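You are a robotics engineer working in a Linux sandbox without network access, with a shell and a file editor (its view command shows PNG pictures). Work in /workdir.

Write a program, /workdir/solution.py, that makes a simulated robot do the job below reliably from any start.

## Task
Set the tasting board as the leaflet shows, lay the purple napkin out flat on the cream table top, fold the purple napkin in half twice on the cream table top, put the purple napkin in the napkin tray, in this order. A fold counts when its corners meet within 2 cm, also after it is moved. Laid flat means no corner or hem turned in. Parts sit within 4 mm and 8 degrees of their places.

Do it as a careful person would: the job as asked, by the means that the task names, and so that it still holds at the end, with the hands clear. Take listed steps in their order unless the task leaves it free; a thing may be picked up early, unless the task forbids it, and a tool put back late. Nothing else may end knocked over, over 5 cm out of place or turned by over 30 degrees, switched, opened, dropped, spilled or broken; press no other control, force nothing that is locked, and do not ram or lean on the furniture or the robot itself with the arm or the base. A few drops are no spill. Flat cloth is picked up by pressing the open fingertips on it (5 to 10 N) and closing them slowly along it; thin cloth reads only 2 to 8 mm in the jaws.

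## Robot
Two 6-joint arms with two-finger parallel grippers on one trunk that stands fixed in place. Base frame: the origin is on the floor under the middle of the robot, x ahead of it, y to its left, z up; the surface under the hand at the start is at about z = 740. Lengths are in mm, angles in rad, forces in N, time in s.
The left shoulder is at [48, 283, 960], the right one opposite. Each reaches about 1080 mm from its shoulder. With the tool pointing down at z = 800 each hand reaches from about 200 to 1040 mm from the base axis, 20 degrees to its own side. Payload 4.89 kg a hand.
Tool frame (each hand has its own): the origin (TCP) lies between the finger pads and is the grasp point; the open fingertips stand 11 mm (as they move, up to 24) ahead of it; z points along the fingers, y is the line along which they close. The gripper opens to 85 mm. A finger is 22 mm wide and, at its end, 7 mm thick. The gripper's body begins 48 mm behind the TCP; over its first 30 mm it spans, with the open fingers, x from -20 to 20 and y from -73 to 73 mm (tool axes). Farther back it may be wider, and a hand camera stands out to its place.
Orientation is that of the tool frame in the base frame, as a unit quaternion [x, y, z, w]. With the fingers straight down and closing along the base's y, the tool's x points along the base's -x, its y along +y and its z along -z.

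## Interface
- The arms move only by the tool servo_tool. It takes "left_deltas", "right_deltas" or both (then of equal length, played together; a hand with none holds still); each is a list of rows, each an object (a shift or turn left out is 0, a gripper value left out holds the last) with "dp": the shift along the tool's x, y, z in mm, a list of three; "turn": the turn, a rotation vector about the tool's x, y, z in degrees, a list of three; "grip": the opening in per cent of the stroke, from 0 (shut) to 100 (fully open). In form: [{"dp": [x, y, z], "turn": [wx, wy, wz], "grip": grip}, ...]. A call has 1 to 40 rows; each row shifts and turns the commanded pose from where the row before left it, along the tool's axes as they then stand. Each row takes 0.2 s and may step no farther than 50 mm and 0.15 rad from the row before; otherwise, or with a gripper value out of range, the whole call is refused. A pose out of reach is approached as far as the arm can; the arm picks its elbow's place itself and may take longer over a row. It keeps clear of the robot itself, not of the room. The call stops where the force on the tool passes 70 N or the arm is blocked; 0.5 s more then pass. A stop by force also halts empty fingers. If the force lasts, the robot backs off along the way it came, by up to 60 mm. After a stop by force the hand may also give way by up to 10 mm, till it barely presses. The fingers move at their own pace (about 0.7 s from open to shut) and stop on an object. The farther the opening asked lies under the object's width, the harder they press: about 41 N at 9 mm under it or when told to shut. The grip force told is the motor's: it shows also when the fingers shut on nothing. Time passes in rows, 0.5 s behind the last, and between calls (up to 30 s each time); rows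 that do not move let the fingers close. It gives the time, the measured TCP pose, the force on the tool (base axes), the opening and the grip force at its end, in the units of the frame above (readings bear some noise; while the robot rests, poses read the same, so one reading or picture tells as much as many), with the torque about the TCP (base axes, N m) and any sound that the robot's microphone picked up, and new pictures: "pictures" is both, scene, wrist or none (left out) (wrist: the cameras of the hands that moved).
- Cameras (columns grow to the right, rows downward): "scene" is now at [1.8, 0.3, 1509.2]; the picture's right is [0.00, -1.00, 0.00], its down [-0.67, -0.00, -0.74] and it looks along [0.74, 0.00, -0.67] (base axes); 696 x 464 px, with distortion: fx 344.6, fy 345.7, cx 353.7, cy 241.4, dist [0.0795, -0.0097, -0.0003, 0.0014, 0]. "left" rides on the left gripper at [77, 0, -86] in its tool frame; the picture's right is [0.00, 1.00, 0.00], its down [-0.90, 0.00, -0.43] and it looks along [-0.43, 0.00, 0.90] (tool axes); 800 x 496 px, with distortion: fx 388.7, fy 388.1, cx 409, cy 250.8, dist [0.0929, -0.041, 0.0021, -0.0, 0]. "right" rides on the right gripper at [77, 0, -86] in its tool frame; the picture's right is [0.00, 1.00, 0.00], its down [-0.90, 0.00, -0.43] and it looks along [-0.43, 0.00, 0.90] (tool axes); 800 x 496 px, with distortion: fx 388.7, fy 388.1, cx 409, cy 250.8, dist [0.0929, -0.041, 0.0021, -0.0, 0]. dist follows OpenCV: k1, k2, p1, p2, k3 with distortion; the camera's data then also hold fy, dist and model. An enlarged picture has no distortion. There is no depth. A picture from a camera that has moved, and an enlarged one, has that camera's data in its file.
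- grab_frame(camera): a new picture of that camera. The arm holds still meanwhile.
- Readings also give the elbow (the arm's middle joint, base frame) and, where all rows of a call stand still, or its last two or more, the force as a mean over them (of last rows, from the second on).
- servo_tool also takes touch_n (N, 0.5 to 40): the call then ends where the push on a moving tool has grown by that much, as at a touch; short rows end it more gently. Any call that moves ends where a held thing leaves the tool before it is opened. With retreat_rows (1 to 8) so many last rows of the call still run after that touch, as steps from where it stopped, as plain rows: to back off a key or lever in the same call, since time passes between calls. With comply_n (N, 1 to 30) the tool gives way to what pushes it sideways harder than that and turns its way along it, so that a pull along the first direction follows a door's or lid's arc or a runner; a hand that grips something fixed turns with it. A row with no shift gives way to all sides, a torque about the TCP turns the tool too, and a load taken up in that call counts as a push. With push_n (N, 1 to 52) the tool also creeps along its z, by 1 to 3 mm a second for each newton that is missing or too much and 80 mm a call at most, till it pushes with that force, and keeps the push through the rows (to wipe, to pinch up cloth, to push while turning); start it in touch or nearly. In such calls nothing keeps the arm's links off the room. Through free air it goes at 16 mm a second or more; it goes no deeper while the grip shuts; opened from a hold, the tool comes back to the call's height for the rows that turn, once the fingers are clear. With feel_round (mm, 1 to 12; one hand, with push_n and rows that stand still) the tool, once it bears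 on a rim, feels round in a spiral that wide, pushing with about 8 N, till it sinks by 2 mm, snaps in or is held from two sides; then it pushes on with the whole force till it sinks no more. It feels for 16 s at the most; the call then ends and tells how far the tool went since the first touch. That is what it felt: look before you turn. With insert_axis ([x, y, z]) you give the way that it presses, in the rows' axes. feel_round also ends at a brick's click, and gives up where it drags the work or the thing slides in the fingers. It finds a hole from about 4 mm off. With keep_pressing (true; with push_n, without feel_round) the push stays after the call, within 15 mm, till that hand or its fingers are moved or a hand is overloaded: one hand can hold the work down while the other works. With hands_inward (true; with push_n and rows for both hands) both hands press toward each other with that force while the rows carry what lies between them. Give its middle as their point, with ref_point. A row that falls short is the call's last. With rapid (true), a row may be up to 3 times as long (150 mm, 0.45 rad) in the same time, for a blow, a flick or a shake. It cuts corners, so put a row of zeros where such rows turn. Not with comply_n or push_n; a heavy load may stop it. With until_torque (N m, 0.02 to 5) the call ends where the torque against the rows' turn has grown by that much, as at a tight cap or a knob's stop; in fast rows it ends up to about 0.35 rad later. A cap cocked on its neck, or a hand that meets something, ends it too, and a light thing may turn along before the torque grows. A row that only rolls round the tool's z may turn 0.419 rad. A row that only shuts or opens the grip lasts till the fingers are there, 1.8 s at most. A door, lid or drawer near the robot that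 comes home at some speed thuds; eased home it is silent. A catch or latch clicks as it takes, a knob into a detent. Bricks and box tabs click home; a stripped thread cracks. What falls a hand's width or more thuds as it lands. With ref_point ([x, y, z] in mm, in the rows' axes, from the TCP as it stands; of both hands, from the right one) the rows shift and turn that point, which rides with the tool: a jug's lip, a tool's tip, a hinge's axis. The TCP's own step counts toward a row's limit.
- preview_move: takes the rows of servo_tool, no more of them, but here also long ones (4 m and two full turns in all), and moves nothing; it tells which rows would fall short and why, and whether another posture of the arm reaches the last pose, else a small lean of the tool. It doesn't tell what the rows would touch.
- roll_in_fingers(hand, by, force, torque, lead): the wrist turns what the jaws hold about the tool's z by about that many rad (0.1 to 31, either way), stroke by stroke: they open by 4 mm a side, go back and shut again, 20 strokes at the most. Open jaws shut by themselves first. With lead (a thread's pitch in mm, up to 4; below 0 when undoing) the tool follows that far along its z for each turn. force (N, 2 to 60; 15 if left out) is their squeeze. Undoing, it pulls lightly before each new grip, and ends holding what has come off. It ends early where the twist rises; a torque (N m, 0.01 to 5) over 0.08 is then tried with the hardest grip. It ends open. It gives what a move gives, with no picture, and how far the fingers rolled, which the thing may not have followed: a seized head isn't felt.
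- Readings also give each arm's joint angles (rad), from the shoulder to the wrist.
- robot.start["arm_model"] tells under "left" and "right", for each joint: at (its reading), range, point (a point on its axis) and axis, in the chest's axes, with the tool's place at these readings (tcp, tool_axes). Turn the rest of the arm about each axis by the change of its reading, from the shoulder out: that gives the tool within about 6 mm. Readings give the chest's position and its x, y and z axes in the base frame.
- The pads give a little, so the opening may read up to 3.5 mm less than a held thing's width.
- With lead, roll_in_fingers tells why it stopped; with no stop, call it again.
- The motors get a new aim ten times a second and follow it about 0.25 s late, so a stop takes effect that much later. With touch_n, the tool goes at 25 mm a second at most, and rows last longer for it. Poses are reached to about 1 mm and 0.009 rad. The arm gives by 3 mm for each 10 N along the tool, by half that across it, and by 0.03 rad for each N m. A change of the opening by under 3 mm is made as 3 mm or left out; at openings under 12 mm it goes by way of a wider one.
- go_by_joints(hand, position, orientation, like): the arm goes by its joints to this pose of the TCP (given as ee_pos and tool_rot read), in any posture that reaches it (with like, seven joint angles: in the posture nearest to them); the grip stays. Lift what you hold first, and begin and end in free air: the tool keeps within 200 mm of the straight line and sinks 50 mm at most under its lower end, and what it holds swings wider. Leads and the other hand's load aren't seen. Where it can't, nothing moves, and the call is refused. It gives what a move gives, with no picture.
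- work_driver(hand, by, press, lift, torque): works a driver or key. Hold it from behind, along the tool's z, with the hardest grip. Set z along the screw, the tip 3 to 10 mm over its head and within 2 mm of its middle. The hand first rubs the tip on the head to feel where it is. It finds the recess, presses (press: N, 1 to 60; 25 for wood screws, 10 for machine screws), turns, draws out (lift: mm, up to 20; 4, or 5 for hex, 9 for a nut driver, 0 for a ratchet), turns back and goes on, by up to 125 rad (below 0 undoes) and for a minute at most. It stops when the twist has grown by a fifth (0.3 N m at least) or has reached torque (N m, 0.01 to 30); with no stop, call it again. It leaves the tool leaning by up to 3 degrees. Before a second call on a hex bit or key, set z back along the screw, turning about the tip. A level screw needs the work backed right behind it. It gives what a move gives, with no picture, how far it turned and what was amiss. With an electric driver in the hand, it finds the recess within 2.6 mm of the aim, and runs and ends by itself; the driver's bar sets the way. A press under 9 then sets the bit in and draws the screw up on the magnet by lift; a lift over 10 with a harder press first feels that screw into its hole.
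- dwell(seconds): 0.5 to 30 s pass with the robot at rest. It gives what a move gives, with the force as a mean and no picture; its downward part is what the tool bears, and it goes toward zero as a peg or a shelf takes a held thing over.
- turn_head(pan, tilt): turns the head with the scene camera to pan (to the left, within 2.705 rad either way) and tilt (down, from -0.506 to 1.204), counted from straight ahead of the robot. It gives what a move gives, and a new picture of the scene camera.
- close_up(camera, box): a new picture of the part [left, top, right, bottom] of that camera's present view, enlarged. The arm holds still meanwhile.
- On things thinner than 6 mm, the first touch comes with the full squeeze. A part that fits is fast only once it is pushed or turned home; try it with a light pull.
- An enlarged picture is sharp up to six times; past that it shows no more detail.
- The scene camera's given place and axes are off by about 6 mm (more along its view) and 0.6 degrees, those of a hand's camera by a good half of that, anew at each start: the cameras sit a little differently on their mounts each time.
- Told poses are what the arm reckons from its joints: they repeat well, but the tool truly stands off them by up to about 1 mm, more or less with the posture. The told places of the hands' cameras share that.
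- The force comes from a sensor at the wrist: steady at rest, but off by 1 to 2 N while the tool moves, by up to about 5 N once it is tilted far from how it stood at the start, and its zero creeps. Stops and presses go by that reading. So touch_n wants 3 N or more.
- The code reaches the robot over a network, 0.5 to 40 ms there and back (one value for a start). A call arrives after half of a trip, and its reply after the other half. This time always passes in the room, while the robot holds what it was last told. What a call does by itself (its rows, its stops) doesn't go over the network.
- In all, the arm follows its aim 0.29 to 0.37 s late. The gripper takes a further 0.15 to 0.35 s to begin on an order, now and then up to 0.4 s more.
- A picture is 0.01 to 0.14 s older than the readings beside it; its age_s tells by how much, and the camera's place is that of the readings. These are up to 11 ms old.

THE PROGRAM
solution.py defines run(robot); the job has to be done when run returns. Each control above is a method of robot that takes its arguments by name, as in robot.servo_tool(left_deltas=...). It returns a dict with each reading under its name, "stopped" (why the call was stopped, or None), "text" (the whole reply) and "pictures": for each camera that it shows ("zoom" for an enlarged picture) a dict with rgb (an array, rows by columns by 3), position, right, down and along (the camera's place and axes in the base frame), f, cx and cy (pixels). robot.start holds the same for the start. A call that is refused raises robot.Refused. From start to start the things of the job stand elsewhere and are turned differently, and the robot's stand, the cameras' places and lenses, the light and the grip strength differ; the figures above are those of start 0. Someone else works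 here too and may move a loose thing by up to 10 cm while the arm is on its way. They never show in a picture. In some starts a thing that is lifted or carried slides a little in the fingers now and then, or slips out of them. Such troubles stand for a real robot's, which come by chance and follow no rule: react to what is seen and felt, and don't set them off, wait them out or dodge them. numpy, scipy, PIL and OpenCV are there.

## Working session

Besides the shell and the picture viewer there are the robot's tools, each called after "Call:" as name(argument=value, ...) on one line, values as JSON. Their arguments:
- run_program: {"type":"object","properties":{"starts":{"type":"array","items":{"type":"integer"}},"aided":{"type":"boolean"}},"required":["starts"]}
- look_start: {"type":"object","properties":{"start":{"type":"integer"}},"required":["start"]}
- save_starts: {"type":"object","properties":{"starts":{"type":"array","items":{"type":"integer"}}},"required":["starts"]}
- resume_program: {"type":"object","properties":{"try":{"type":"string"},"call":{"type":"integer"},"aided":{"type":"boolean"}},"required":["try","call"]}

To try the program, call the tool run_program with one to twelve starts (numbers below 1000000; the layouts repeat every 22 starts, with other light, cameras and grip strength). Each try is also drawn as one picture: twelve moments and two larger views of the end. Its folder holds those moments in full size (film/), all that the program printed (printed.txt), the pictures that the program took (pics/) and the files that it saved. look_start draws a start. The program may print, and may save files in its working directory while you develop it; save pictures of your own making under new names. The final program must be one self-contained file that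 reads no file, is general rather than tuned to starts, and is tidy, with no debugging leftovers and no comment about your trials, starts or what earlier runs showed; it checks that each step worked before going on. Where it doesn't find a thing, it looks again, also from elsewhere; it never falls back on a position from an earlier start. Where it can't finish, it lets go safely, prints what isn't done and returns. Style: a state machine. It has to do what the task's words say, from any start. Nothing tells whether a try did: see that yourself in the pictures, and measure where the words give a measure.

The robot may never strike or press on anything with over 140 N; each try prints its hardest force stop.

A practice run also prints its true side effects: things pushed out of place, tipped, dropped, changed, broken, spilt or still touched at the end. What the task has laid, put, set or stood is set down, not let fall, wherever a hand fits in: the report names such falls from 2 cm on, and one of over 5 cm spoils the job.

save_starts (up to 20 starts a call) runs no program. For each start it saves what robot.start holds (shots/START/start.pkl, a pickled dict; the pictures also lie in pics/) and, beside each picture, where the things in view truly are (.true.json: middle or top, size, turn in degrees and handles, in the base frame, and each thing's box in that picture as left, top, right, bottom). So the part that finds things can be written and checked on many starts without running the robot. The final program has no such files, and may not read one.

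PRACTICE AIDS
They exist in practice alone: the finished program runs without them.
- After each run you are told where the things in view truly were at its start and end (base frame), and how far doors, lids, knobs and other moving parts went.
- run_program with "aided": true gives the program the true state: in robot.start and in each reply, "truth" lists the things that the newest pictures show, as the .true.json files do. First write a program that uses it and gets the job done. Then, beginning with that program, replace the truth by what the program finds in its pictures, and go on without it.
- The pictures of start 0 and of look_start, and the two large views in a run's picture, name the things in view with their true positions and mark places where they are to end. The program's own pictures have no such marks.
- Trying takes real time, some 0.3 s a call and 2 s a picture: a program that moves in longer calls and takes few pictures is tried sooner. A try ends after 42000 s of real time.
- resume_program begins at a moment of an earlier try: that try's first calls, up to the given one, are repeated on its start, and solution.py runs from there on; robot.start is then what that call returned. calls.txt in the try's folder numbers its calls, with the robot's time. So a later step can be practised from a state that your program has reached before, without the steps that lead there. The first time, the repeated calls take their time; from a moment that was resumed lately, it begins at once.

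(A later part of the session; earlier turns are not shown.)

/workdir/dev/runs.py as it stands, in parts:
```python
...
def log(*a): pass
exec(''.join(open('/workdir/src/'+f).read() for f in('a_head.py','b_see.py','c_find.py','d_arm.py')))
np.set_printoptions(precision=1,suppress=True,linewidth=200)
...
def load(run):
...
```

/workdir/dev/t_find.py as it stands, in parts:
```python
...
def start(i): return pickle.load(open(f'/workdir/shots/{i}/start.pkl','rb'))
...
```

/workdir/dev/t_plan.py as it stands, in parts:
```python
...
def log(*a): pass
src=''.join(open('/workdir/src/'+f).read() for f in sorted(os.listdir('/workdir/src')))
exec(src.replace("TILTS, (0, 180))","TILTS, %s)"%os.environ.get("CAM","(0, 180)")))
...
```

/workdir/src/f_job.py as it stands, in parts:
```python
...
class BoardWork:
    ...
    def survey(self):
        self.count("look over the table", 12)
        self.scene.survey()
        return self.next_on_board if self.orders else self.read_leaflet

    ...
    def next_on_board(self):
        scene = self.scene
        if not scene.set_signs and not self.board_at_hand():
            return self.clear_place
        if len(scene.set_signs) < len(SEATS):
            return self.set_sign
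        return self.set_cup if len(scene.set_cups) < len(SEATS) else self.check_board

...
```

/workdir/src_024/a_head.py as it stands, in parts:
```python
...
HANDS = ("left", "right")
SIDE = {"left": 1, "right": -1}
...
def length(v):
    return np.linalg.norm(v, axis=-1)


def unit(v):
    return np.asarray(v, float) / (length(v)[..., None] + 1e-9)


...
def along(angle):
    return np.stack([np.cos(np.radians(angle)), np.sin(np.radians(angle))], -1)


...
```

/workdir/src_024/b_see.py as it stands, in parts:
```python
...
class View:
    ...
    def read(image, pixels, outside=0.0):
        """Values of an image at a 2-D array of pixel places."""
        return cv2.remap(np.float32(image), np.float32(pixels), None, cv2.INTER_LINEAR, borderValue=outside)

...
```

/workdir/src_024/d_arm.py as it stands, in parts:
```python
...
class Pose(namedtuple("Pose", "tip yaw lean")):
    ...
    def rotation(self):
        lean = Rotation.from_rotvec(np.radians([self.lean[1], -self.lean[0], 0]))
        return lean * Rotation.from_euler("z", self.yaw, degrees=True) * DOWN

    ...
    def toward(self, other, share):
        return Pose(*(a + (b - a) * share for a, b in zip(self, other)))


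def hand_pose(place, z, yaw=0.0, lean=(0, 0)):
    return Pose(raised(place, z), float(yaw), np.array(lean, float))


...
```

```bash
cd /workdir/dev; cat > t_arm.py <<'E'
import pickle,numpy as np
from scipy.spatial.transform import Rotation
np.set_printoptions(precision=0,suppress=True,linewidth=200)
S=pickle.load(open('/workdir/shots/0/start.pkl','rb')); M=S['arm_model']
def chain(h,q):
    m=M[h]; P=np.array(m['point']+[m['tcp']],float); A=np.array(m['axis'],float)
    for i in range(7):
        R=Rotation.from_rotvec(A[i]*(q[i]-m['at'][i])); c=P[i].copy()
        P[i+1:]=R.apply(P[i+1:]-c)+c
        if i<6: A[i+1:]=R.apply(A[i+1:])
    return P+[0,0,960],A
if __name__=='__main__':
  for run,n in(('47',266),('24',292),('24',300),('47',281),('142',None)):
    R=pickle.load(open(f'/workdir/runs/024_start{run}/rec.pkl','rb'))
    r=[r for r in R if r['n']==n][0] if n else R[-1]
    print(run,n)
    for h in('left','right'):
        P,A=chain(h,r[h+'_joint angles']); print(h,np.round(np.degrees(r[h+'_joint angles'])),*P)
E
python3 t_arm.py; grep -h "other arm\|blocked" ../runs/024_start{24,142,47,94,271}/log.txt | sed 's/out of reach, approached as far as the arm can//; s/ t[0-9.]* w[0-9]*//; s/F\[[^]]*\] w[0-9.]* g[0-9]*//g' | cut -c1-200
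```

```text
47 266
left [  20.   61.    0.   27.   89.   90. -159.] [ 60. 420. 960.] [ 12. 291. 960.] [ 12. 291. 960.] [ 406.  285. 1166.] [ 774.  149. 1180.] [ 730.   30. 1180.] [ 825.   -6. 1081.] [826.  -6. 939.]
right [ 25.  32.   0.  75. 107.  90.  25.] [  60. -420.  960.] [   2. -295.  960.] [   2. -295.  960.] [ 260. -320. 1321.] [ 601. -162. 1207.] [ 547.  -47. 1207.] [ 638.   -5. 1107.] [638.  -5. 965.]
24 292
left [  13.   43.    0.   57.  100.   90. -165.] [ 60. 420. 960.] [ 30. 285. 960.] [ 30. 285. 960.] [ 341.  350. 1271.] [ 718.  266. 1204.] [ 690.  142. 1204.] [ 789.  119. 1105.] [790. 118. 963.]
right [ 34.  38.   0.  66. 104.  90.  34.] [  60. -420.  960.] [ -18. -306.  960.] [ -18. -306.  960.] [ 271. -267. 1296.] [ 585.  -52. 1201.] [ 514.   53. 1201.] [ 596.  109. 1101.] [597. 109. 959.]
24 300
left [  13.   47.    0.   63.  110.   90. -167.] [ 60. 420. 960.] [ 30. 285. 960.] [ 30. 285. 960.] [ 364.  345. 1248.] [ 722.  265. 1110.] [ 694.  141. 1110.] [ 791.  119. 1010.] [791. 118. 868.]
right [ 34.  43.   0.  72. 114.  90.  34.] [  60. -420.  960.] [ -18. -306.  960.] [ -18. -306.  960.] [ 295. -250. 1271.] [ 588.  -49. 1108.] [ 516.   56. 1108.] [ 598.  113. 1008.] [598. 113. 866.]
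47 281
 #281 l[835.2, 127.5, 757.7]  r[643.1, 110.0, 757.2]  push_n stopped in row 21 (right hand): the arm was blocked (hand on the other
 #282 l[834.3, 126.8, 758.4]  r[643.1, 109.7, 757.9]  stopped in row 1 (left hand): the arm was blocked (arm near the other 
 #286 l[837.1, 131.5, 893.5]  r[645.9, 99.4, 894.7]   right hand : row 23 (row 23: the arm would meet the other arm; short by 11.0 mm and 0.0 rad)
 #287 l[837.3, 130.4, 832.9]  r[647.0, 105.7, 824.7]   left hand : row 6 (row 6: the arm would meet the other arm; short by 9.0 mm and 0.0 rad)
 #291 l[788.9, 117.6, 962.3]  r[596.6, 109.5, 960.0]  stopped in row 5 (right hand): the arm was blocked (hand on the other 
 #293 l[789.5, 116.7, 963.1]  r[596.6, 110.5, 960.3]  stopped in row 3 (left hand): the arm was blocked (forearm on the othe
 #299 l[790.7, 118.8, 867.5]  r[598.0, 112.9, 867.0]  stopped in row 3 (left hand): the arm was blocked (arm near the other 
 #301 l[785.9, 119.4, 893.6]  r[594.9, 109.9, 894.0]   left hand : row 2 (row 2: the arm would meet the other arm; short by 8.0 mm and 0.052 rad)
 #302 l[767.3, 123.2, 888.8]  r[585.6, 104.5, 885.5]   left hand : row 2 (row 2: the arm would meet the other arm; short by 10.0 mm and 0.07 rad)
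 #318 l[829.5, 139.2, 758.5]  r[638.0, 135.3, 758.2]  push_n stopped in row 19 (right hand): the arm was blocked; the commanded pos
 #320 l[829.0, 139.7, 912.2]  r[637.6, 135.5, 911.3]  stopped in row 5 (left hand): the arm was blocked (forearm on the othe left hand : row 5 (row 5: the arm would meet the other arm; short by 6.0 mm
 #322 l[829.4, 139.5, 911.3]  r[637.6, 135.7, 910.6]  stopped in row 2 (left hand): the arm was blocked (arm near the other  left hand : row 2 (row 2: the arm would meet the other arm; short by 16.0 m
 #323 l[828.6, 139.6, 896.4]  r[637.7, 135.7, 896.1]  stopped in row 3 (left hand): the arm was blocked (arm near the other  left hand : row 3 (row 3: the arm would meet the other arm; short by 10.0 m
 #329 l[828.8, 138.8, 894.3]  r[635.0, 111.6, 898.2]   right hand : row 24 (row 24: the arm would meet the other arm; short by 23.0 mm and 0.0 rad)
 #330 l[829.4, 138.7, 851.7]  r[636.3, 117.8, 861.1]   right hand : row 4 (row 4: the arm would meet the other arm; short by 7.0 mm and 0.0 rad)
 #332 l[796.4, 136.8, 824.3]  r[603.7, 132.1, 835.5]  push_n stopped in row 5 (right hand): the arm was blocked; the commanded pose
 #336 l[827.6, 139.6, 892.6]  r[637.2, 109.6, 898.7]   right hand : row 24 (row 24: the arm would meet the other arm; short by 24.0 mm and 0.0 rad)
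 #337 l[828.1, 139.0, 850.2]  r[638.2, 115.5, 864.9]   right hand : row 4 (row 4: the arm would meet the other arm; short by 8.0 mm and 0.0 rad)
 #341 l[787.6, 132.8, 966.9]  r[597.4, 126.6, 966.1]   left hand : row 3 (row 3: the arm would meet the other arm; short by 7.0 mm and 0.105 rad) right hand out of reach, approached as far as the arm 
 #343 l[806.9, 135.2, 931.6]  r[600.9, 126.7, 958.4]   right hand : row 2 (row 2: the arm would meet the other arm; short by 33.0 mm and 0.017 rad)
 #344 l[819.0, 136.5, 824.7]  r[623.2, 130.3, 839.7]   right hand : row 11 (row 11: the arm would meet the other arm; short by 6.0 mm and 0.0 rad)
 #347 l[788.9, 135.4, 794.2]  r[597.1, 136.1, 811.2]  stopped in row 1 (left hand): the arm was blocked (forearm on the othe
 #349 l[787.7, 136.1, 965.5]  r[597.8, 128.5, 965.8]   left hand : row 4 (row 4: the arm would meet the other arm; short by 7.0 mm and 0.105 rad) right hand out of reach, approached as far as the arm 
 #351 l[807.5, 137.1, 928.8]  r[600.6, 129.0, 958.5]   right hand : row 2 (row 2: the arm would meet the other arm; short by 33.0 mm and 0.017 rad)
 #352 l[819.5, 138.4, 824.0]  r[623.1, 131.0, 838.1]   right hand : row 11 (row 11: the arm would meet the other arm; short by 4.0 mm and 0.0 rad)
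 #355 l[788.3, 135.3, 792.8]  r[597.4, 134.9, 809.0]  stopped in row 1 (left hand): the arm was blocked (forearm on the othe
 #357 l[788.4, 135.2, 939.5]  r[597.7, 135.2, 959.4]  stopped in row 4 (right hand): the arm was blocked; the commanded pose left hand : row 3 (row 3: the arm would meet the other arm; short by 26.0 m
 #359 l[787.9, 135.2, 939.4]  r[597.1, 134.2, 958.5]  stopped in row 3 (left hand): the arm was blocked (arm near the other  left hand : row 2 (row 2: the arm would meet the other arm; short by 12.0 m
 #265 l[826.4, -5.2, 937.2]  r[638.1, -5.8, 964.8]   left hand : row 3 (row 3: the arm would meet the other arm; short by 26.0 mm and 0.0 rad)
 #275 l[506.5, 52.8, 788.5]  r[506.7, -63.3, 778.0]   left hand : row 4 (row 4: the arm would meet the other arm; short by 21.0 mm and 0.0 rad) right hand out of reach, approached as far as the arm ca
 #276 l[506.3, 52.6, 788.6]  r[510.7, -63.4, 774.9]   left hand : row 1 (row 1: the arm would meet the other arm; short by 5.0 mm and 0.0 rad)
 #277 l[508.3, 52.6, 786.9]  r[513.6, -63.4, 772.6]   left hand : row 1 (row 1: the arm would meet the other arm; short by 3.0 mm and 0.0 rad)
 #278 l[509.1, 52.6, 785.8]  r[516.8, -63.7, 770.5]   left hand : row 1 (row 1: the arm would meet the other arm; short by 3.0 mm and 0.0 rad)
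 #314 l[825.6, -30.2, 945.1]  r[637.2, -30.1, 964.1]   left hand : row 3 (row 3: the arm would meet the other arm; short by 18.0 mm and 0.0 rad)
 #332 l[511.1, 29.8, 809.2]  r[510.9, -87.1, 809.2]  stopped in row 5 (left hand): the arm was blocked (arm near the other 
 #333 l[550.3, 29.7, 743.2]  r[552.9, -87.2, 737.9]   left hand : row 14 (row 14: the arm would meet the other arm; short by 4.0 mm and 0.0 rad)
 #285 l[510.1, 79.3, 806.3]  r[509.7, -79.6, 805.9]  stopped in row 5 (left hand): the arm was blocked (arm near the other  left hand : row 5 (row 5: the arm would meet the other arm; short by 22.0 mmTraceback (most recent call last):
  File "/workdir/dev/t_arm.py", line 18, in <module>
    P,A=chain(h,r[h+'_joint angles']); print(h,np.round(np.degrees(r[h+'_joint angles'])),*P)
                ~^^^^^^^^^^^^^^^^^^^
KeyError: 'left_joint angles'
```

```bash
cd /workdir/dev; cat > t_arm2.py <<'E'
from t_arm import *
from scipy.optimize import least_squares
exec(''.join(open('/workdir/src/'+f).read() for f in('a_head.py','d_arm.py')))
def fk(h,q):
    m=M[h]; P,A=chain(h,q); R=Rotation.identity()
    for i in range(7): R=R*Rotation.from_rotvec(np.array(m['axis'][i])*(q[i]-m['at'][i]))
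    return P,R*Rotation.from_matrix(np.array(m['tool_axes']).T)
def ik(h,pose,q0=None):
    q=np.array(M[h]['at'],float); start=hand_pose((678,SIDE[h]*300),1030,0)
    for s in np.linspace(0,1,6):
        p=start.toward(pose,s)
        def f(x):
            P,R=fk(h,np.insert(x,2,0)); return np.r_[P[-1]-(p.tip-24*p.axis),200*(R*p.rotation.inv()).as_rotvec()]
        r=least_squares(f,np.delete(q,2)); q=np.insert(r.x,2,0)
    return q,fk(h,q)[0],r.cost
def segs(h,P):
    n=unit(P[1]-P[0]); inner=P[3]
    return dict(upper=(P[1],P[3]),elbowcap=(P[3],P[3]+50*n),fore=(P[3]-120*n,P[4]),w1=(P[4],P[5]),w2=(P[5],P[6]+unit(P[6]-P[7])*100),tool=(P[6]+unit(P[6]-P[7])*130,P[6]-unit(P[6]-P[7])*40))
def dist(a,b):
    t=np.linspace(0,1,25)[:,None]; return length((a[0]+(a[1]-a[0])*t)[:,None]-(b[0]+(b[1]-b[0])*t)).min()
def report(tag,poses):
    Q={h:ik(h,poses[h]) for h in HANDS}; G={h:segs(h,Q[h][1]) for h in HANDS}
    d=sorted((round(dist(a,b)),ka,kb) for ka,a in G['left'].items() for kb,b in G['right'].items())
    print(tag,d[:4],'elb',Q['left'][1][3],Q['right'][1][3],'q5',np.degrees([Q[h][0][4] for h in HANDS]),'cost',round(Q['left'][2]+Q['right'][2]))
def tcp(p,yaw,lean=(0,0)):
    q=hand_pose(p[:2],p[2],yaw,lean); return q._replace(tip=q.tip+24*q.axis)
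def sc(l,r,lean=65,splay=0): return {h:tcp(p,-SIDE[h]*(90+splay),lean*along(-SIDE[h]*splay)) for h,p in zip(HANDS,(l,r))}
if __name__=='__main__':
    report('47 #274 ok  ',sc((547,54,880),(545,-62,880)))
    report('47 #275 conf',sc((506,53,788),(507,-63,778)))
    report('41 #345 conf',sc((511,59,811),(511,-58,811)))
    report('41 #347 conf',sc((540,58,758),(541,-58,756)))
    report('271 conf    ',sc((510,79,806),(510,-79,806)))
    report('94 conf     ',sc((511,30,809),(511,-87,809)))
    report('70 ok       ',sc((505,-13,800),(505,-129,800)))
    report('70 ok       ',sc((505,-13,737),(505,-129,737)))
    report('31 full ok  ',sc((505,113,800),(505,-143,800)))
    report('31 full ok  ',sc((505,113,737),(505,-143,737)))
    report('47 turn ok  ',dict(left=tcp((829,-5,757),-180),right=tcp((639,-5,757),0)))
    report('47 rise conf',dict(left=tcp((826,-5,937),-180),right=tcp((638,-6,965),0)))
    report('24 turn conf',dict(left=tcp((835,127,757),-175),right=tcp((643,110,757),5)))
    report('142 conf    ',dict(left=tcp((829,139,757),-175),right=tcp((638,135,757),0)))
    report('142 limit   ',dict(left=tcp((829,139,894),-175),right=tcp((635,112,898),0)))
E
python3 t_arm2.py
```

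```text
47 #274 ok   [(116, 'tool', 'tool'), (116, 'tool', 'w2'), (116, 'w2', 'tool'), (116, 'w2', 'w2')] elb [ 284.  244. 1275.] [ 286. -248. 1277.] q5 [225. 227.] cost 0
47 #275 conf [(116, 'tool', 'tool'), (116, 'tool', 'w2'), (116, 'w2', 'tool'), (116, 'w2', 'w2')] elb [ 325.  187. 1197.] [ 335. -188. 1186.] q5 [238. 240.] cost 0
41 #345 conf [(117, 'tool', 'tool'), (117, 'tool', 'w2'), (117, 'w2', 'tool'), (117, 'w2', 'w2')] elb [ 317.  202. 1219.] [ 317. -202. 1219.] q5 [236. 236.] cost 0
41 #347 conf [(116, 'tool', 'tool'), (116, 'tool', 'w2'), (116, 'w2', 'tool'), (116, 'w2', 'w2')] elb [ 354.  192. 1166.] [ 355. -192. 1164.] q5 [239. 239.] cost 0
271 conf     [(158, 'tool', 'tool'), (158, 'tool', 'w2'), (158, 'w2', 'tool'), (158, 'w2', 'w2')] elb [ 328.  210. 1214.] [ 328. -210. 1214.] q5 [240. 240.] cost 0
94 conf      [(117, 'tool', 'tool'), (117, 'tool', 'w2'), (117, 'w2', 'tool'), (117, 'w2', 'w2')] elb [ 307.  188. 1217.] [ 331. -216. 1216.] q5 [232. 241.] cost 0
70 ok        [(116, 'tool', 'tool'), (116, 'tool', 'w2'), (116, 'w2', 'tool'), (116, 'w2', 'w2')] elb [ 293.  164. 1206.] [ 356. -235. 1203.] q5 [226. 249.] cost 0
70 ok        [(116, 'tool', 'tool'), (116, 'tool', 'w2'), (116, 'w2', 'tool'), (116, 'w2', 'w2')] elb [ 317.  138. 1147.] [ 390. -215. 1132.] q5 [231. 255.] cost 0
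31 full ok   [(256, 'tool', 'tool'), (256, 'tool', 'w2'), (256, 'w2', 'tool'), (256, 'w2', 'w2')] elb [ 347.  225. 1205.] [ 364. -245. 1200.] q5 [247. 252.] cost 0
31 full ok   [(256, 'tool', 'tool'), (256, 'tool', 'w2'), (256, 'w2', 'tool'), (256, 'w2', 'w2')] elb [ 380.  203. 1136.] [ 399. -226. 1128.] q5 [252. 258.] cost 0
47 turn ok   [(102, 'w1', 'tool'), (102, 'w1', 'w2'), (102, 'w2', 'tool'), (102, 'w2', 'w2')] elb [ 428.  277. 1118.] [ 333. -286. 1257.] q5 [108. 131.] cost 0
47 rise conf [(101, 'w1', 'tool'), (101, 'w2', 'tool'), (104, 'w1', 'w2'), (104, 'w2', 'w2')] elb [ 409.  284. 1162.] [ 260. -320. 1322.] q5 [ 87. 107.] cost 0
24 turn conf [(101, 'w1', 'tool'), (101, 'w1', 'w2'), (101, 'w2', 'tool'), (101, 'w2', 'w2')] elb [ 418.  341. 1174.] [ 347. -229. 1208.] q5 [117. 122.] cost 0
142 conf     [(95, 'w1', 'tool'), (95, 'w1', 'w2'), (95, 'w2', 'tool'), (95, 'w2', 'w2')] elb [ 414.  346. 1183.] [ 347. -216. 1198.] q5 [118. 120.] cost 0
142 limit    [(106, 'w1', 'tool'), (106, 'w1', 'w2'), (106, 'w2', 'tool'), (106, 'w2', 'w2')] elb [ 380.  353. 1231.] [ 307. -251. 1262.] q5 [104. 108.] cost 0
```

```bash
cd /workdir/dev; python3 - <<'E'
s=open('t_arm2.py').read()
s=s.replace("upper=(P[1],P[3]),elbowcap=(P[3],P[3]+50*n),fore=(P[3]-120*n,P[4])","upper=(P[1],P[3]+130*n),elbowcap=(P[3],P[3]+160*n),fore=(P[3],P[4])")
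s=s.replace("print(tag,d[:4],'elb',Q['left'][1][3],Q['right'][1][3],","print(tag,d[0],'elbows',[x for x in d if x[1] in('upper','elbowcap') or x[2] in('upper','elbowcap')][0],")
s=s[:s.index("if __name__")]+s[s.index("if __name__"):]+'''
    print()
    for lane in(0,-60,-170):
      for lean,splay,x in((65,0,506),(65,10,506),(65,15,506),(65,20,506),(55,0,510),(55,10,510),(55,15,510),(65,10,530)):
        for z in(790,737): report(f'lane {lane} lean {lean} splay {splay} x {x} z {z}',sc((x,lane+58+22*np.sin(np.radians(splay)),z),(x,lane-58-22*np.sin(np.radians(splay)),z),lean,splay))
'''
open('t_arm2.py','w').write(s)
E
python3 t_arm2.py
```

```text
47 #274 ok   (116, 'tool', 'tool') elbows (235, 'elbowcap', 'elbowcap') q5 [225. 227.] cost 0
47 #275 conf (116, 'tool', 'tool') elbows (130, 'elbowcap', 'elbowcap') q5 [238. 240.] cost 0
41 #345 conf (117, 'tool', 'tool') elbows (156, 'elbowcap', 'elbowcap') q5 [236. 236.] cost 0
41 #347 conf (116, 'tool', 'tool') elbows (127, 'elbowcap', 'elbowcap') q5 [239. 239.] cost 0
271 conf     (158, 'tool', 'tool') elbows (163, 'elbowcap', 'elbowcap') q5 [240. 240.] cost 0
94 conf      (117, 'tool', 'tool') elbows (159, 'elbowcap', 'elbowcap') q5 [232. 241.] cost 0
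70 ok        (116, 'tool', 'tool') elbows (180, 'elbowcap', 'elbowcap') q5 [226. 249.] cost 0
70 ok        (116, 'tool', 'tool') elbows (151, 'elbowcap', 'elbowcap') q5 [231. 255.] cost 0
31 full ok   (197, 'elbowcap', 'elbowcap') elbows (197, 'elbowcap', 'elbowcap') q5 [247. 252.] cost 0
31 full ok   (157, 'elbowcap', 'elbowcap') elbows (157, 'elbowcap', 'elbowcap') q5 [252. 258.] cost 0
47 turn ok   (102, 'w1', 'tool') elbows (274, 'elbowcap', 'w1') q5 [108. 131.] cost 0
47 rise conf (101, 'w1', 'tool') elbows (270, 'elbowcap', 'w1') q5 [ 87. 107.] cost 0
24 turn conf (101, 'w1', 'tool') elbows (277, 'elbowcap', 'w1') q5 [117. 122.] cost 0
142 conf     (95, 'w1', 'tool') elbows (274, 'elbowcap', 'w1') q5 [118. 120.] cost 0
142 limit    (106, 'w1', 'tool') elbows (260, 'elbowcap', 'w1') q5 [104. 108.] cost 0

lane 0 lean 65 splay 0 x 506 z 790 (116, 'tool', 'tool') elbows (134, 'elbowcap', 'elbowcap') q5 [238. 238.] cost 0
lane 0 lean 65 splay 0 x 506 z 737 (94, 'elbowcap', 'elbowcap') elbows (94, 'elbowcap', 'elbowcap') q5 [243. 243.] cost 0
lane 0 lean 65 splay 10 x 506 z 790 (156, 'tool', 'tool') elbows (164, 'elbowcap', 'elbowcap') q5 [247. 247.] cost 0
lane 0 lean 65 splay 10 x 506 z 737 (128, 'elbowcap', 'elbowcap') elbows (128, 'elbowcap', 'elbowcap') q5 [252. 252.] cost 0
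lane 0 lean 65 splay 15 x 506 z 790 (175, 'tool', 'tool') elbows (184, 'elbowcap', 'elbowcap') q5 [251. 251.] cost 0
lane 0 lean 65 splay 15 x 506 z 737 (151, 'elbowcap', 'elbowcap') elbows (151, 'elbowcap', 'elbowcap') q5 [255. 255.] cost 0
lane 0 lean 65 splay 20 x 506 z 790 (194, 'tool', 'tool') elbows (209, 'elbowcap', 'elbowcap') q5 [253. 253.] cost 0
lane 0 lean 65 splay 20 x 506 z 737 (179, 'elbowcap', 'elbowcap') elbows (179, 'elbowcap', 'elbowcap') q5 [258. 258.] cost 0
lane 0 lean 55 splay 0 x 510 z 790 (116, 'tool', 'tool') elbows (190, 'elbowcap', 'elbowcap') q5 [223. 223.] cost 0
lane 0 lean 55 splay 0 x 510 z 737 (116, 'tool', 'tool') elbows (142, 'elbowcap', 'elbowcap') q5 [229. 229.] cost 0
lane 0 lean 55 splay 10 x 510 z 790 (153, 'tool', 'tool') elbows (214, 'elbowcap', 'elbowcap') q5 [231. 231.] cost 0
lane 0 lean 55 splay 10 x 510 z 737 (153, 'tool', 'tool') elbows (170, 'elbowcap', 'elbowcap') q5 [237. 237.] cost 0
lane 0 lean 55 splay 15 x 510 z 790 (171, 'tool', 'tool') elbows (230, 'elbowcap', 'elbowcap') q5 [234. 234.] cost 0
lane 0 lean 55 splay 15 x 510 z 737 (171, 'tool', 'tool') elbows (189, 'elbowcap', 'elbowcap') q5 [240. 240.] cost 0
lane 0 lean 65 splay 10 x 530 z 790 (156, 'tool', 'tool') elbows (178, 'elbowcap', 'elbowcap') q5 [245. 245.] cost 0
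lane 0 lean 65 splay 10 x 530 z 737 (145, 'elbowcap', 'elbowcap') elbows (145, 'elbowcap', 'elbowcap') q5 [250. 250.] cost 0
lane -60 lean 65 splay 0 x 506 z 790 (116, 'tool', 'tool') elbows (163, 'elbowcap', 'elbowcap') q5 [229. 249.] cost 0
lane -60 lean 65 splay 0 x 506 z 737 (116, 'tool', 'tool') elbows (137, 'elbowcap', 'elbowcap') q5 [233. 253.] cost 0
lane -60 lean 65 splay 10 x 506 z 790 (156, 'tool', 'tool') elbows (199, 'elbowcap', 'elbowcap') q5 [238. 256.] cost 0
lane -60 lean 65 splay 10 x 506 z 737 (156, 'tool', 'tool') elbows (175, 'elbowcap', 'elbowcap') q5 [243. 261.] cost 0
lane -60 lean 65 splay 15 x 506 z 790 (175, 'tool', 'tool') elbows (222, 'elbowcap', 'elbowcap') q5 [242. 259.] cost 0
lane -60 lean 65 splay 15 x 506 z 737 (175, 'tool', 'tool') elbows (200, 'elbowcap', 'elbowcap') q5 [246. 264.] cost 0
lane -60 lean 65 splay 20 x 506 z 790 (194, 'tool', 'tool') elbows (249, 'elbowcap', 'elbowcap') q5 [245. 261.] cost 0
lane -60 lean 65 splay 20 x 506 z 737 (194, 'tool', 'tool') elbows (228, 'elbowcap', 'elbowcap') q5 [249. 266.] cost 0
lane -60 lean 55 splay 0 x 510 z 790 (116, 'tool', 'tool') elbows (208, 'elbowcap', 'elbowcap') q5 [214. 233.] cost 0
lane -60 lean 55 splay 0 x 510 z 737 (116, 'tool', 'tool') elbows (171, 'elbowcap', 'elbowcap') q5 [219. 239.] cost 0
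lane -60 lean 55 splay 10 x 510 z 790 (153, 'tool', 'tool') elbows (236, 'elbowcap', 'elbowcap') q5 [223. 240.] cost 0
lane -60 lean 55 splay 10 x 510 z 737 (153, 'tool', 'tool') elbows (203, 'elbowcap', 'elbowcap') q5 [228. 246.] cost 0
lane -60 lean 55 splay 15 x 510 z 790 (171, 'tool', 'tool') elbows (255, 'elbowcap', 'elbowcap') q5 [226. 242.] cost 0
lane -60 lean 55 splay 15 x 510 z 737 (171, 'tool', 'tool') elbows (223, 'elbowcap', 'elbowcap') q5 [232. 249.] cost 0
lane -60 lean 65 splay 10 x 530 z 790 (156, 'tool', 'tool') elbows (209, 'elbowcap', 'elbowcap') q5 [237. 254.] cost 0
lane -60 lean 65 splay 10 x 530 z 737 (156, 'tool', 'tool') elbows (185, 'elbowcap', 'elbowcap') q5 [241. 258.] cost 0
lane -170 lean 65 splay 0 x 506 z 790 (116, 'tool', 'tool') elbows (210, 'tool', 'upper') q5 [211. 267.] cost 0
lane -170 lean 65 splay 0 x 506 z 737 (116, 'tool', 'tool') elbows (221, 'tool', 'upper') q5 [215. 272.] cost 0
lane -170 lean 65 splay 10 x 506 z 790 (156, 'tool', 'tool') elbows (252, 'tool', 'upper') q5 [222. 273.] cost 0
lane -170 lean 65 splay 10 x 506 z 737 (156, 'tool', 'tool') elbows (263, 'tool', 'upper') q5 [226. 277.] cost 0
lane -170 lean 65 splay 15 x 506 z 790 (175, 'tool', 'tool') elbows (279, 'tool', 'upper') q5 [226. 274.] cost 0
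lane -170 lean 65 splay 15 x 506 z 737 (175, 'tool', 'tool') elbows (290, 'tool', 'upper') q5 [230. 279.] cost 0
lane -170 lean 65 splay 20 x 506 z 790 (194, 'tool', 'tool') elbows (308, 'tool', 'upper') q5 [230. 274.] cost 0
lane -170 lean 65 splay 20 x 506 z 737 (194, 'tool', 'tool') elbows (319, 'tool', 'upper') q5 [234. 279.] cost 0
lane -170 lean 55 splay 0 x 510 z 790 (116, 'tool', 'tool') elbows (223, 'tool', 'upper') q5 [197. 250.] cost 0
lane -170 lean 55 splay 0 x 510 z 737 (116, 'tool', 'tool') elbows (225, 'tool', 'upper') q5 [202. 257.] cost 0
lane -170 lean 55 splay 10 x 510 z 790 (153, 'tool', 'tool') elbows (256, 'tool', 'upper') q5 [208. 254.] cost 0
lane -170 lean 55 splay 10 x 510 z 737 (153, 'tool', 'tool') elbows (260, 'tool', 'upper') q5 [212. 261.] cost 0
lane -170 lean 55 splay 15 x 510 z 790 (171, 'tool', 'tool') elbows (278, 'tool', 'upper') q5 [212. 255.] cost 0
lane -170 lean 55 splay 15 x 510 z 737 (171, 'tool', 'tool') elbows (283, 'tool', 'upper') q5 [216. 262.] cost 0
lane -170 lean 65 splay 10 x 530 z 790 (156, 'tool', 'tool') elbows (262, 'tool', 'upper') q5 [221. 268.] cost 0
lane -170 lean 65 splay 10 x 530 z 737 (156, 'tool', 'tool') elbows (272, 'tool', 'upper') q5 [225. 273.] cost 0
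```

```bash
cd /workdir/runs; for d in 024_*; do grep -A9 "^carry Hold" $d/log.txt | grep "^ #" | sed 's/ t[0-9.]* w[0-9]*//' | grep -E "g[1-9][0-9]" | awk '{printf "%s %s | ", $(NF-2), $(NF-1)} END{print ""}' | cut -c1-100; done; grep -A14 "^carry Hold" 024_start41/log.txt | cut -c1-150; echo; awk '/STATE make_room/{exit} {print}' 024_start94/log.txt | grep -B3 -A3 "left the tool\|thud" | cut -c1-190; awk '/STATE stow/{p=1} p' 024_start94/log.txt | cut -c1-170 | tail -42
```

```text
-1.2] w29.7 | -4.9] w29.7 | -3.9] w29.7 | 
0.8] w29.7 | -3.5] w29.7 | -3.1] w29.7 | -3.4] w29.7 | 
11.7] w0.0 | 
-0.4] w29.6 | -4.0] w29.6 | -3.6] w29.6 | -4.0] w29.6 | 
-0.7] w29.6 | -5.1] w29.6 | -4.2] w29.6 | 
2.0] w29.5 | -2.7] w29.5 | -2.4] w29.5 | by as | 
0.7] w29.6 | tool; the | 0.7] w29.6 | -3.1] w29.6 | -2.9] w29.6 | -3.1] w29.6 | 
0.3] w29.7 | -3.6] w29.7 | -3.0] w29.7 | by as | 
1.2] w29.5 | -3.2] w29.5 | -2.5] w29.5 | -2.9] w29.5 | 
0.9] w29.7 | -3.3] w29.7 | -3.2] w29.7 | -3.0] w29.7 | 
1.7] w29.6 | -2.3] w29.6 | -2.1] w29.6 | 
carry Hold(hand='right', web=0.0, tilt=-10) 84.0 [893.7 -50.8  77.5] [ 742. -500.   90.]
 #62 t104.8 w355 r[866.1, -53.3, 888.6] F[-0.3, 0.0, -0.1] w85.3 g0 
 #63 t105.7 w361 r[866.0, -53.5, 888.8] F[-0.5, 0.3, 0.2] w85.3 g0 pictures 
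board Fit(pose=array([896.2, -46. ,  76.9,  -0.1]), support=np.float64(0.9087221095334685), count=np.int64(493)) [896.2 -45.9  76.9]
 #64 t107.2 w365 r[904.6, -47.0, 805.2] F[0.4, 0.0, 0.5] w66.4 g0 
 #65 t108.9 w371 r[904.2, -48.3, 778.5] F[0.1, 0.3, 0.0] w66.4 g0 touch_n 
 #66 t110.6 w378 r[904.1, -48.3, 778.0] F[0.7, -0.9, 0.3] w29.7 g34 
 #67 t117.4 w409 r[752.1, -500.6, 861.5] F[0.6, 0.6, -3.6] w29.7 g34 
 #68 t119.3 w416 r[750.6, -500.3, 794.3] F[0.1, 0.1, -3.0] w29.7 g34 
 #69 t121.6 w424 r[750.3, -500.2, 778.1] F[-0.2, 0.3, -2.0] w29.7 g34 touch_n stopped in row 8 (right hand): the force on the tool changed by as muc
 #70 t122.8 w427 r[750.2, -500.3, 778.2] F[0.5, 0.2, 0.6] w65.9 g0 
 #71 t123.9 w429 r[750.3, -500.4, 802.9] F[0.4, 0.3, -0.3] w65.9 g0 
 #72 t125.7 w433 r[741.7, -500.4, 954.9] F[-0.2, 0.2, -0.5] w85.3 g0 
 #73 t126.6 w436 r[741.7, -500.5, 954.6] F[-0.1, 0.2, -0.5] w85.3 g0 pictures 
board Fit(pose=array([ 741.4, -499.1,   89.7,   -0.3]), support=np.float64(0.9051383399209486), count=np.int64(506)) [ 741.3 -499.1   89.7]

 #349 t678.4 w2479 l[611.2, -33.6, 800.7] F[0.5, -0.2, -0.5] w69.8 g0 stopped in row 4 (left hand): the held thing left the tool; the comman
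 #350 t679.8 w2485 l[611.3, -33.5, 861.1] F[0.2, 0.3, -0.2] w69.8 g0 
 #351 t682.1 w2492 l[653.7, -29.8, 1124.1] F[0.0, -0.4, -0.4] w85.0 g0 r[559.7, -470.0, 1024.1] F[0.4, -0.1, 0.3] w85.0 g0 
 #352 t683.0 w2496 l[653.7, -29.9, 1123.9] F[0.4, 0.0, -0.3] w85.0 g0 pictures 
   NAP look [[683, -110, 741], [677, -105, 746], [672, -111, 747], [685, -105, 741]] 0.24 754.0
EDGE [ 1.8 -0.9] -0.26
 #353 t688.6 w2509 l[549.9, -28.8, 886.4] F[-3.0, 2.7, 3.5] w57.3 g0 
 #354 t690.5 w2514 l[543.9, -29.0, 743.7] F[-3.5, 2.9, 3.5] w57.3 g0 
 #355 t691.5 w2520 l[555.6, -28.9, 744.6] F[-3.3, 3.2, 3.1] w57.3 g0 
 #356 t692.6 w2528 l[553.8, -30.0, 751.8] F[-3.3, 2.9, 2.7] w49.1 g0 
 #357 t693.7 w2543 l[552.1, -28.9, 756.8] F[-3.1, 3.2, 3.4] w37.1 g0 
 #358 t695.5 w2560 l[549.6, -29.9, 762.4] F[-3.1, 2.6, 2.8] w29.2 g0 
 #359 t697.4 w2593 l[544.1, -29.3, 754.7] F[-4.4, 2.9, 3.1] w4.7 g36 
 #360 t704.3 w2714 l[768.3, 262.3, 958.3] F[-0.3, 0.0, 0.0] w4.3 g36 
 #361 t705.1 w2727 l[768.3, 262.2, 958.4] F[0.0, 0.1, -0.2] w4.3 g36 pictures 
trayscore 0.5745454
TRAY True [768.  263.9   2. ]
 #362 t712.8 w2831 l[705.9, 261.5, 775.6] F[-1.1, 0.9, 1.5] w4.3 g36 
 #363 t714.3 w2850 l[697.7, 261.7, 777.4] F[-1.3, 1.0, 1.2] w22.2 g0 
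 #364 t717.0 w2864 l[675.5, 260.5, 849.9] F[-1.0, 0.8, 1.1] w22.2 g0 
STATE check_tray
 #365 t721.5 w2875 l[707.0, 263.8, 1124.2] F[0.3, -0.3, -0.6] w85.0 g0 r[559.8, -469.7, 1024.1] F[0.7, -0.5, 0.4] w85.0 g0 
 #366 t722.4 w2879 l[707.0, 263.8, 1124.3] F[0.3, -0.1, -0.6] w85.0 g0 pictures 
   NAP look [[826, 189, 746], [824, 195, 751], [821, 189, 751], [828, 196, 746]] 0.24 768.0
STOWED [142.5 142.8] [150.4 152.8] 5.42 9.74 [-14.8  -3.5] -16.39
STATE tidy_up
 #367 t724.9 w2887 l[559.7, 469.8, 1024.7] F[0.3, -0.3, -0.3] w85.0 g0 
 #368 t727.4 w2894 r[811.2, -335.0, 923.6] F[0.1, -1.2, 0.6] w85.0 g0 
 #369 t728.3 w2899 r[811.1, -335.1, 923.7] F[0.1, -0.9, 0.4] w85.0 g0 pictures 
holder Fit(pose=array([ 811.6, -336.2, -102.8]), support=np.float64(0.9802631578947368), count=np.int64(152))
 #370 t732.7 w2909 r[811.4, -335.9, 793.8] F[1.4, -0.3, 0.8] w36.3 g0 
 #371 t734.1 w2913 r[811.7, -336.1, 774.5] F[1.0, -0.9, 0.6] w36.3 g0 touch_n 
 #372 t735.6 w2917 r[811.6, -336.0, 774.5] F[0.7, -0.8, 0.8] w16.0 g36 
 #373 t737.5 w2925 r[812.5, -266.7, 774.5] F[0.5, -1.3, 1.2] w16.0 g36 
 #374 t739.0 w2930 r[812.5, -266.8, 774.5] F[0.9, -0.9, 0.4] w36.3 g0 
 #375 t740.1 w2932 r[812.2, -265.8, 798.7] F[0.7, -0.7, 0.1] w36.3 g0 
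 #376 t743.5 w2941 r[812.1, -265.8, 924.5] F[0.7, -0.5, 0.4] w85.0 g0 
 #377 t744.4 w2944 r[812.1, -265.8, 924.4] F[0.7, -0.6, 0.4] w85.0 g0 pictures 
holder Fit(pose=array([ 812.4, -266.7, -102.4]), support=np.float64(0.9736842105263158), count=np.int64(152))
STATE tidy_up
 #378 t747.2 w2952 r[559.3, -469.3, 1024.6] F[0.4, -0.5, 0.7] w85.0 g0 
END 2952.18
```

```bash
cd /workdir/runs; for d in 023_* 024_*; do awk '/STATE make_room/{exit} {print}' $d/log.txt | awk -v d=$d '/^STATE/{s=$2} /left the tool|thud/{print d,s,$0}' | sed 's/ t[0-9.]* w[0-9]*//' | cut -c1-200; done; echo; for d in 024_*; do echo $d $(awk '/STATE make_room/{exit} /^STATE/{print $2}' $d/log.txt | uniq -c | awk '{printf "%s ", $2}' | sed 's/next_on_board //g; s/clear_place //g'); done; grep -B8 -A8 "left the tool" 024_start31/log.txt | head -24 | cut -c1-200
```

```text
024_start31 fetch_board  #28 r[993.3, -49.7, 863.0] F[1.5, -0.3, 0.1] w0.0 g17 stopped in row 5 (right hand): the held thing left the tool; the comma

024_start0 rigid survey read_leaflet fetch_board slide_board fetch_board slide_board
024_start142 rigid survey read_leaflet fetch_board slide_board fetch_board set_sign set_sign set_sign set_sign set_cup set_cup set_cup set_cup check_board
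024_start168 rigid survey read_leaflet fetch_board set_sign set_sign set_sign set_sign set_cup set_cup set_cup set_cup check_board
024_start191 rigid survey read_leaflet fetch_board slide_board fetch_board survey fetch_board slide_board survey fetch_board slide_board survey fetch_board slide_board survey fetch_board slide_board survey fetch_board slide_board survey fetch_board slide_board survey fetch_board slide_board survey fetch_board slide_board survey fetch_board
024_start221 rigid survey read_leaflet fetch_board slide_board fetch_board set_sign set_sign set_sign set_sign set_cup set_cup set_cup set_cup check_board
024_start24 rigid survey read_leaflet fetch_board slide_board fetch_board set_sign set_sign set_sign set_sign set_cup set_cup set_cup set_cup check_board
024_start271 rigid survey read_leaflet fetch_board slide_board fetch_board set_sign set_sign set_sign set_sign set_cup set_cup set_cup set_cup check_board
024_start31 rigid survey read_leaflet fetch_board lost survey fetch_board set_sign set_sign set_sign set_sign set_cup survey set_cup set_cup set_cup set_cup check_board
024_start41 rigid survey read_leaflet fetch_board slide_board survey fetch_board set_sign set_sign set_sign set_sign set_cup set_cup set_cup set_cup check_board
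024_start47 rigid survey read_leaflet fetch_board set_sign set_sign set_sign set_sign set_cup set_cup set_cup set_cup check_board
024_start70 rigid survey read_leaflet fetch_board set_sign set_sign set_sign set_sign set_cup set_cup set_cup set_cup check_board
024_start94 rigid survey read_leaflet fetch_board slide_board survey fetch_board slide_board fetch_board set_sign set_sign set_sign set_sign set_cup set_cup set_cup set_cup check_board
STATE fetch_board
carry Hold(hand='right', web=0.0, tilt=30) 84.0 [1015.6  -37.1  293.3] [ 642. -500.  270.]
 #23 t38.0 w126 r[959.7, -41.0, 892.1] F[0.9, -0.3, 0.3] w85.0 g0 
 #24 t38.9 w130 r[960.0, -41.4, 892.3] F[0.9, -0.4, 0.2] w85.0 g0 pictures 
board Fit(pose=array([1017.1,  -36.1,  293.3,   -1.8]), support=np.float64(0.8972332015810277), count=np.int64(506)) [1015.5  -36.8  293.3]
 #25 t40.5 w136 r[998.3, -44.3, 805.5] F[0.9, -0.6, 0.3] w66.3 g0 
 #26 t42.2 w141 r[998.1, -44.9, 779.4] F[0.9, -0.3, 0.8] w65.9 g0 touch_n 
 #27 t43.9 w146 r[997.9, -44.6, 779.3] F[0.5, 0.9, 0.7] w29.6 g22 
 #28 t45.4 w154 r[993.3, -49.7, 863.0] F[1.5, -0.3, 0.1] w0.0 g17 stopped in row 5 (right hand): the held thing left the tool; the comma
STATE lost
 #29 t47.1 w158 r[993.3, -49.9, 863.5] F[1.5, -0.4, 0.3] w49.9 g0 
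 #30 t48.4 w163 r[993.4, -50.1, 902.4] F[0.5, -0.5, 0.4] w49.9 g0 
STATE survey
 #31 t52.3 w174 r[560.1, -469.8, 1024.5] F[0.8, 0.2, -0.2] w49.9 g0 
 #32 t54.0 w179 l[659.7, 469.4, 1053.8] F[-0.1, 1.1, 0.1] w85.0 g0 
 #33 t54.9 w183 l[659.5, 469.6, 1053.8] F[-0.6, 1.1, 0.4] w85.0 g0 pictures 
 #34 t56.8 w188 l[779.8, 400.6, 1053.7] F[-0.1, 0.3, -0.8] w85.0 g0 
--
   NAP look [[588, 152, 741], [577, -139, 741], [866, -158, 741], [879, 131, 741]] 0.98 744.0
SHEET [290.7 294.7] [287.9 290.4] 5.6 6.6 hem [587.9 149.1] [ 577.7 -137.5] 289
STATE fold_once
EDGE [-33.7 -11.1] 3.45
 #288 t532.3 w1743 l[677.6, 91.9, 795.6] F[1.3, 1.1, 0.1] w69.8 g0 r[668.0, -96.3, 797.2] F[0.7, 0.2, -0.4] w69.8 g0 
 #289 t533.6 w1746 l[678.9, 92.9, 765.8] F[0.6, 0.6, -0.1] w69.8 g0 r[667.6, -97.0, 765.9] F[0.6, -0.5, -0.4] w69.8 g0 
```

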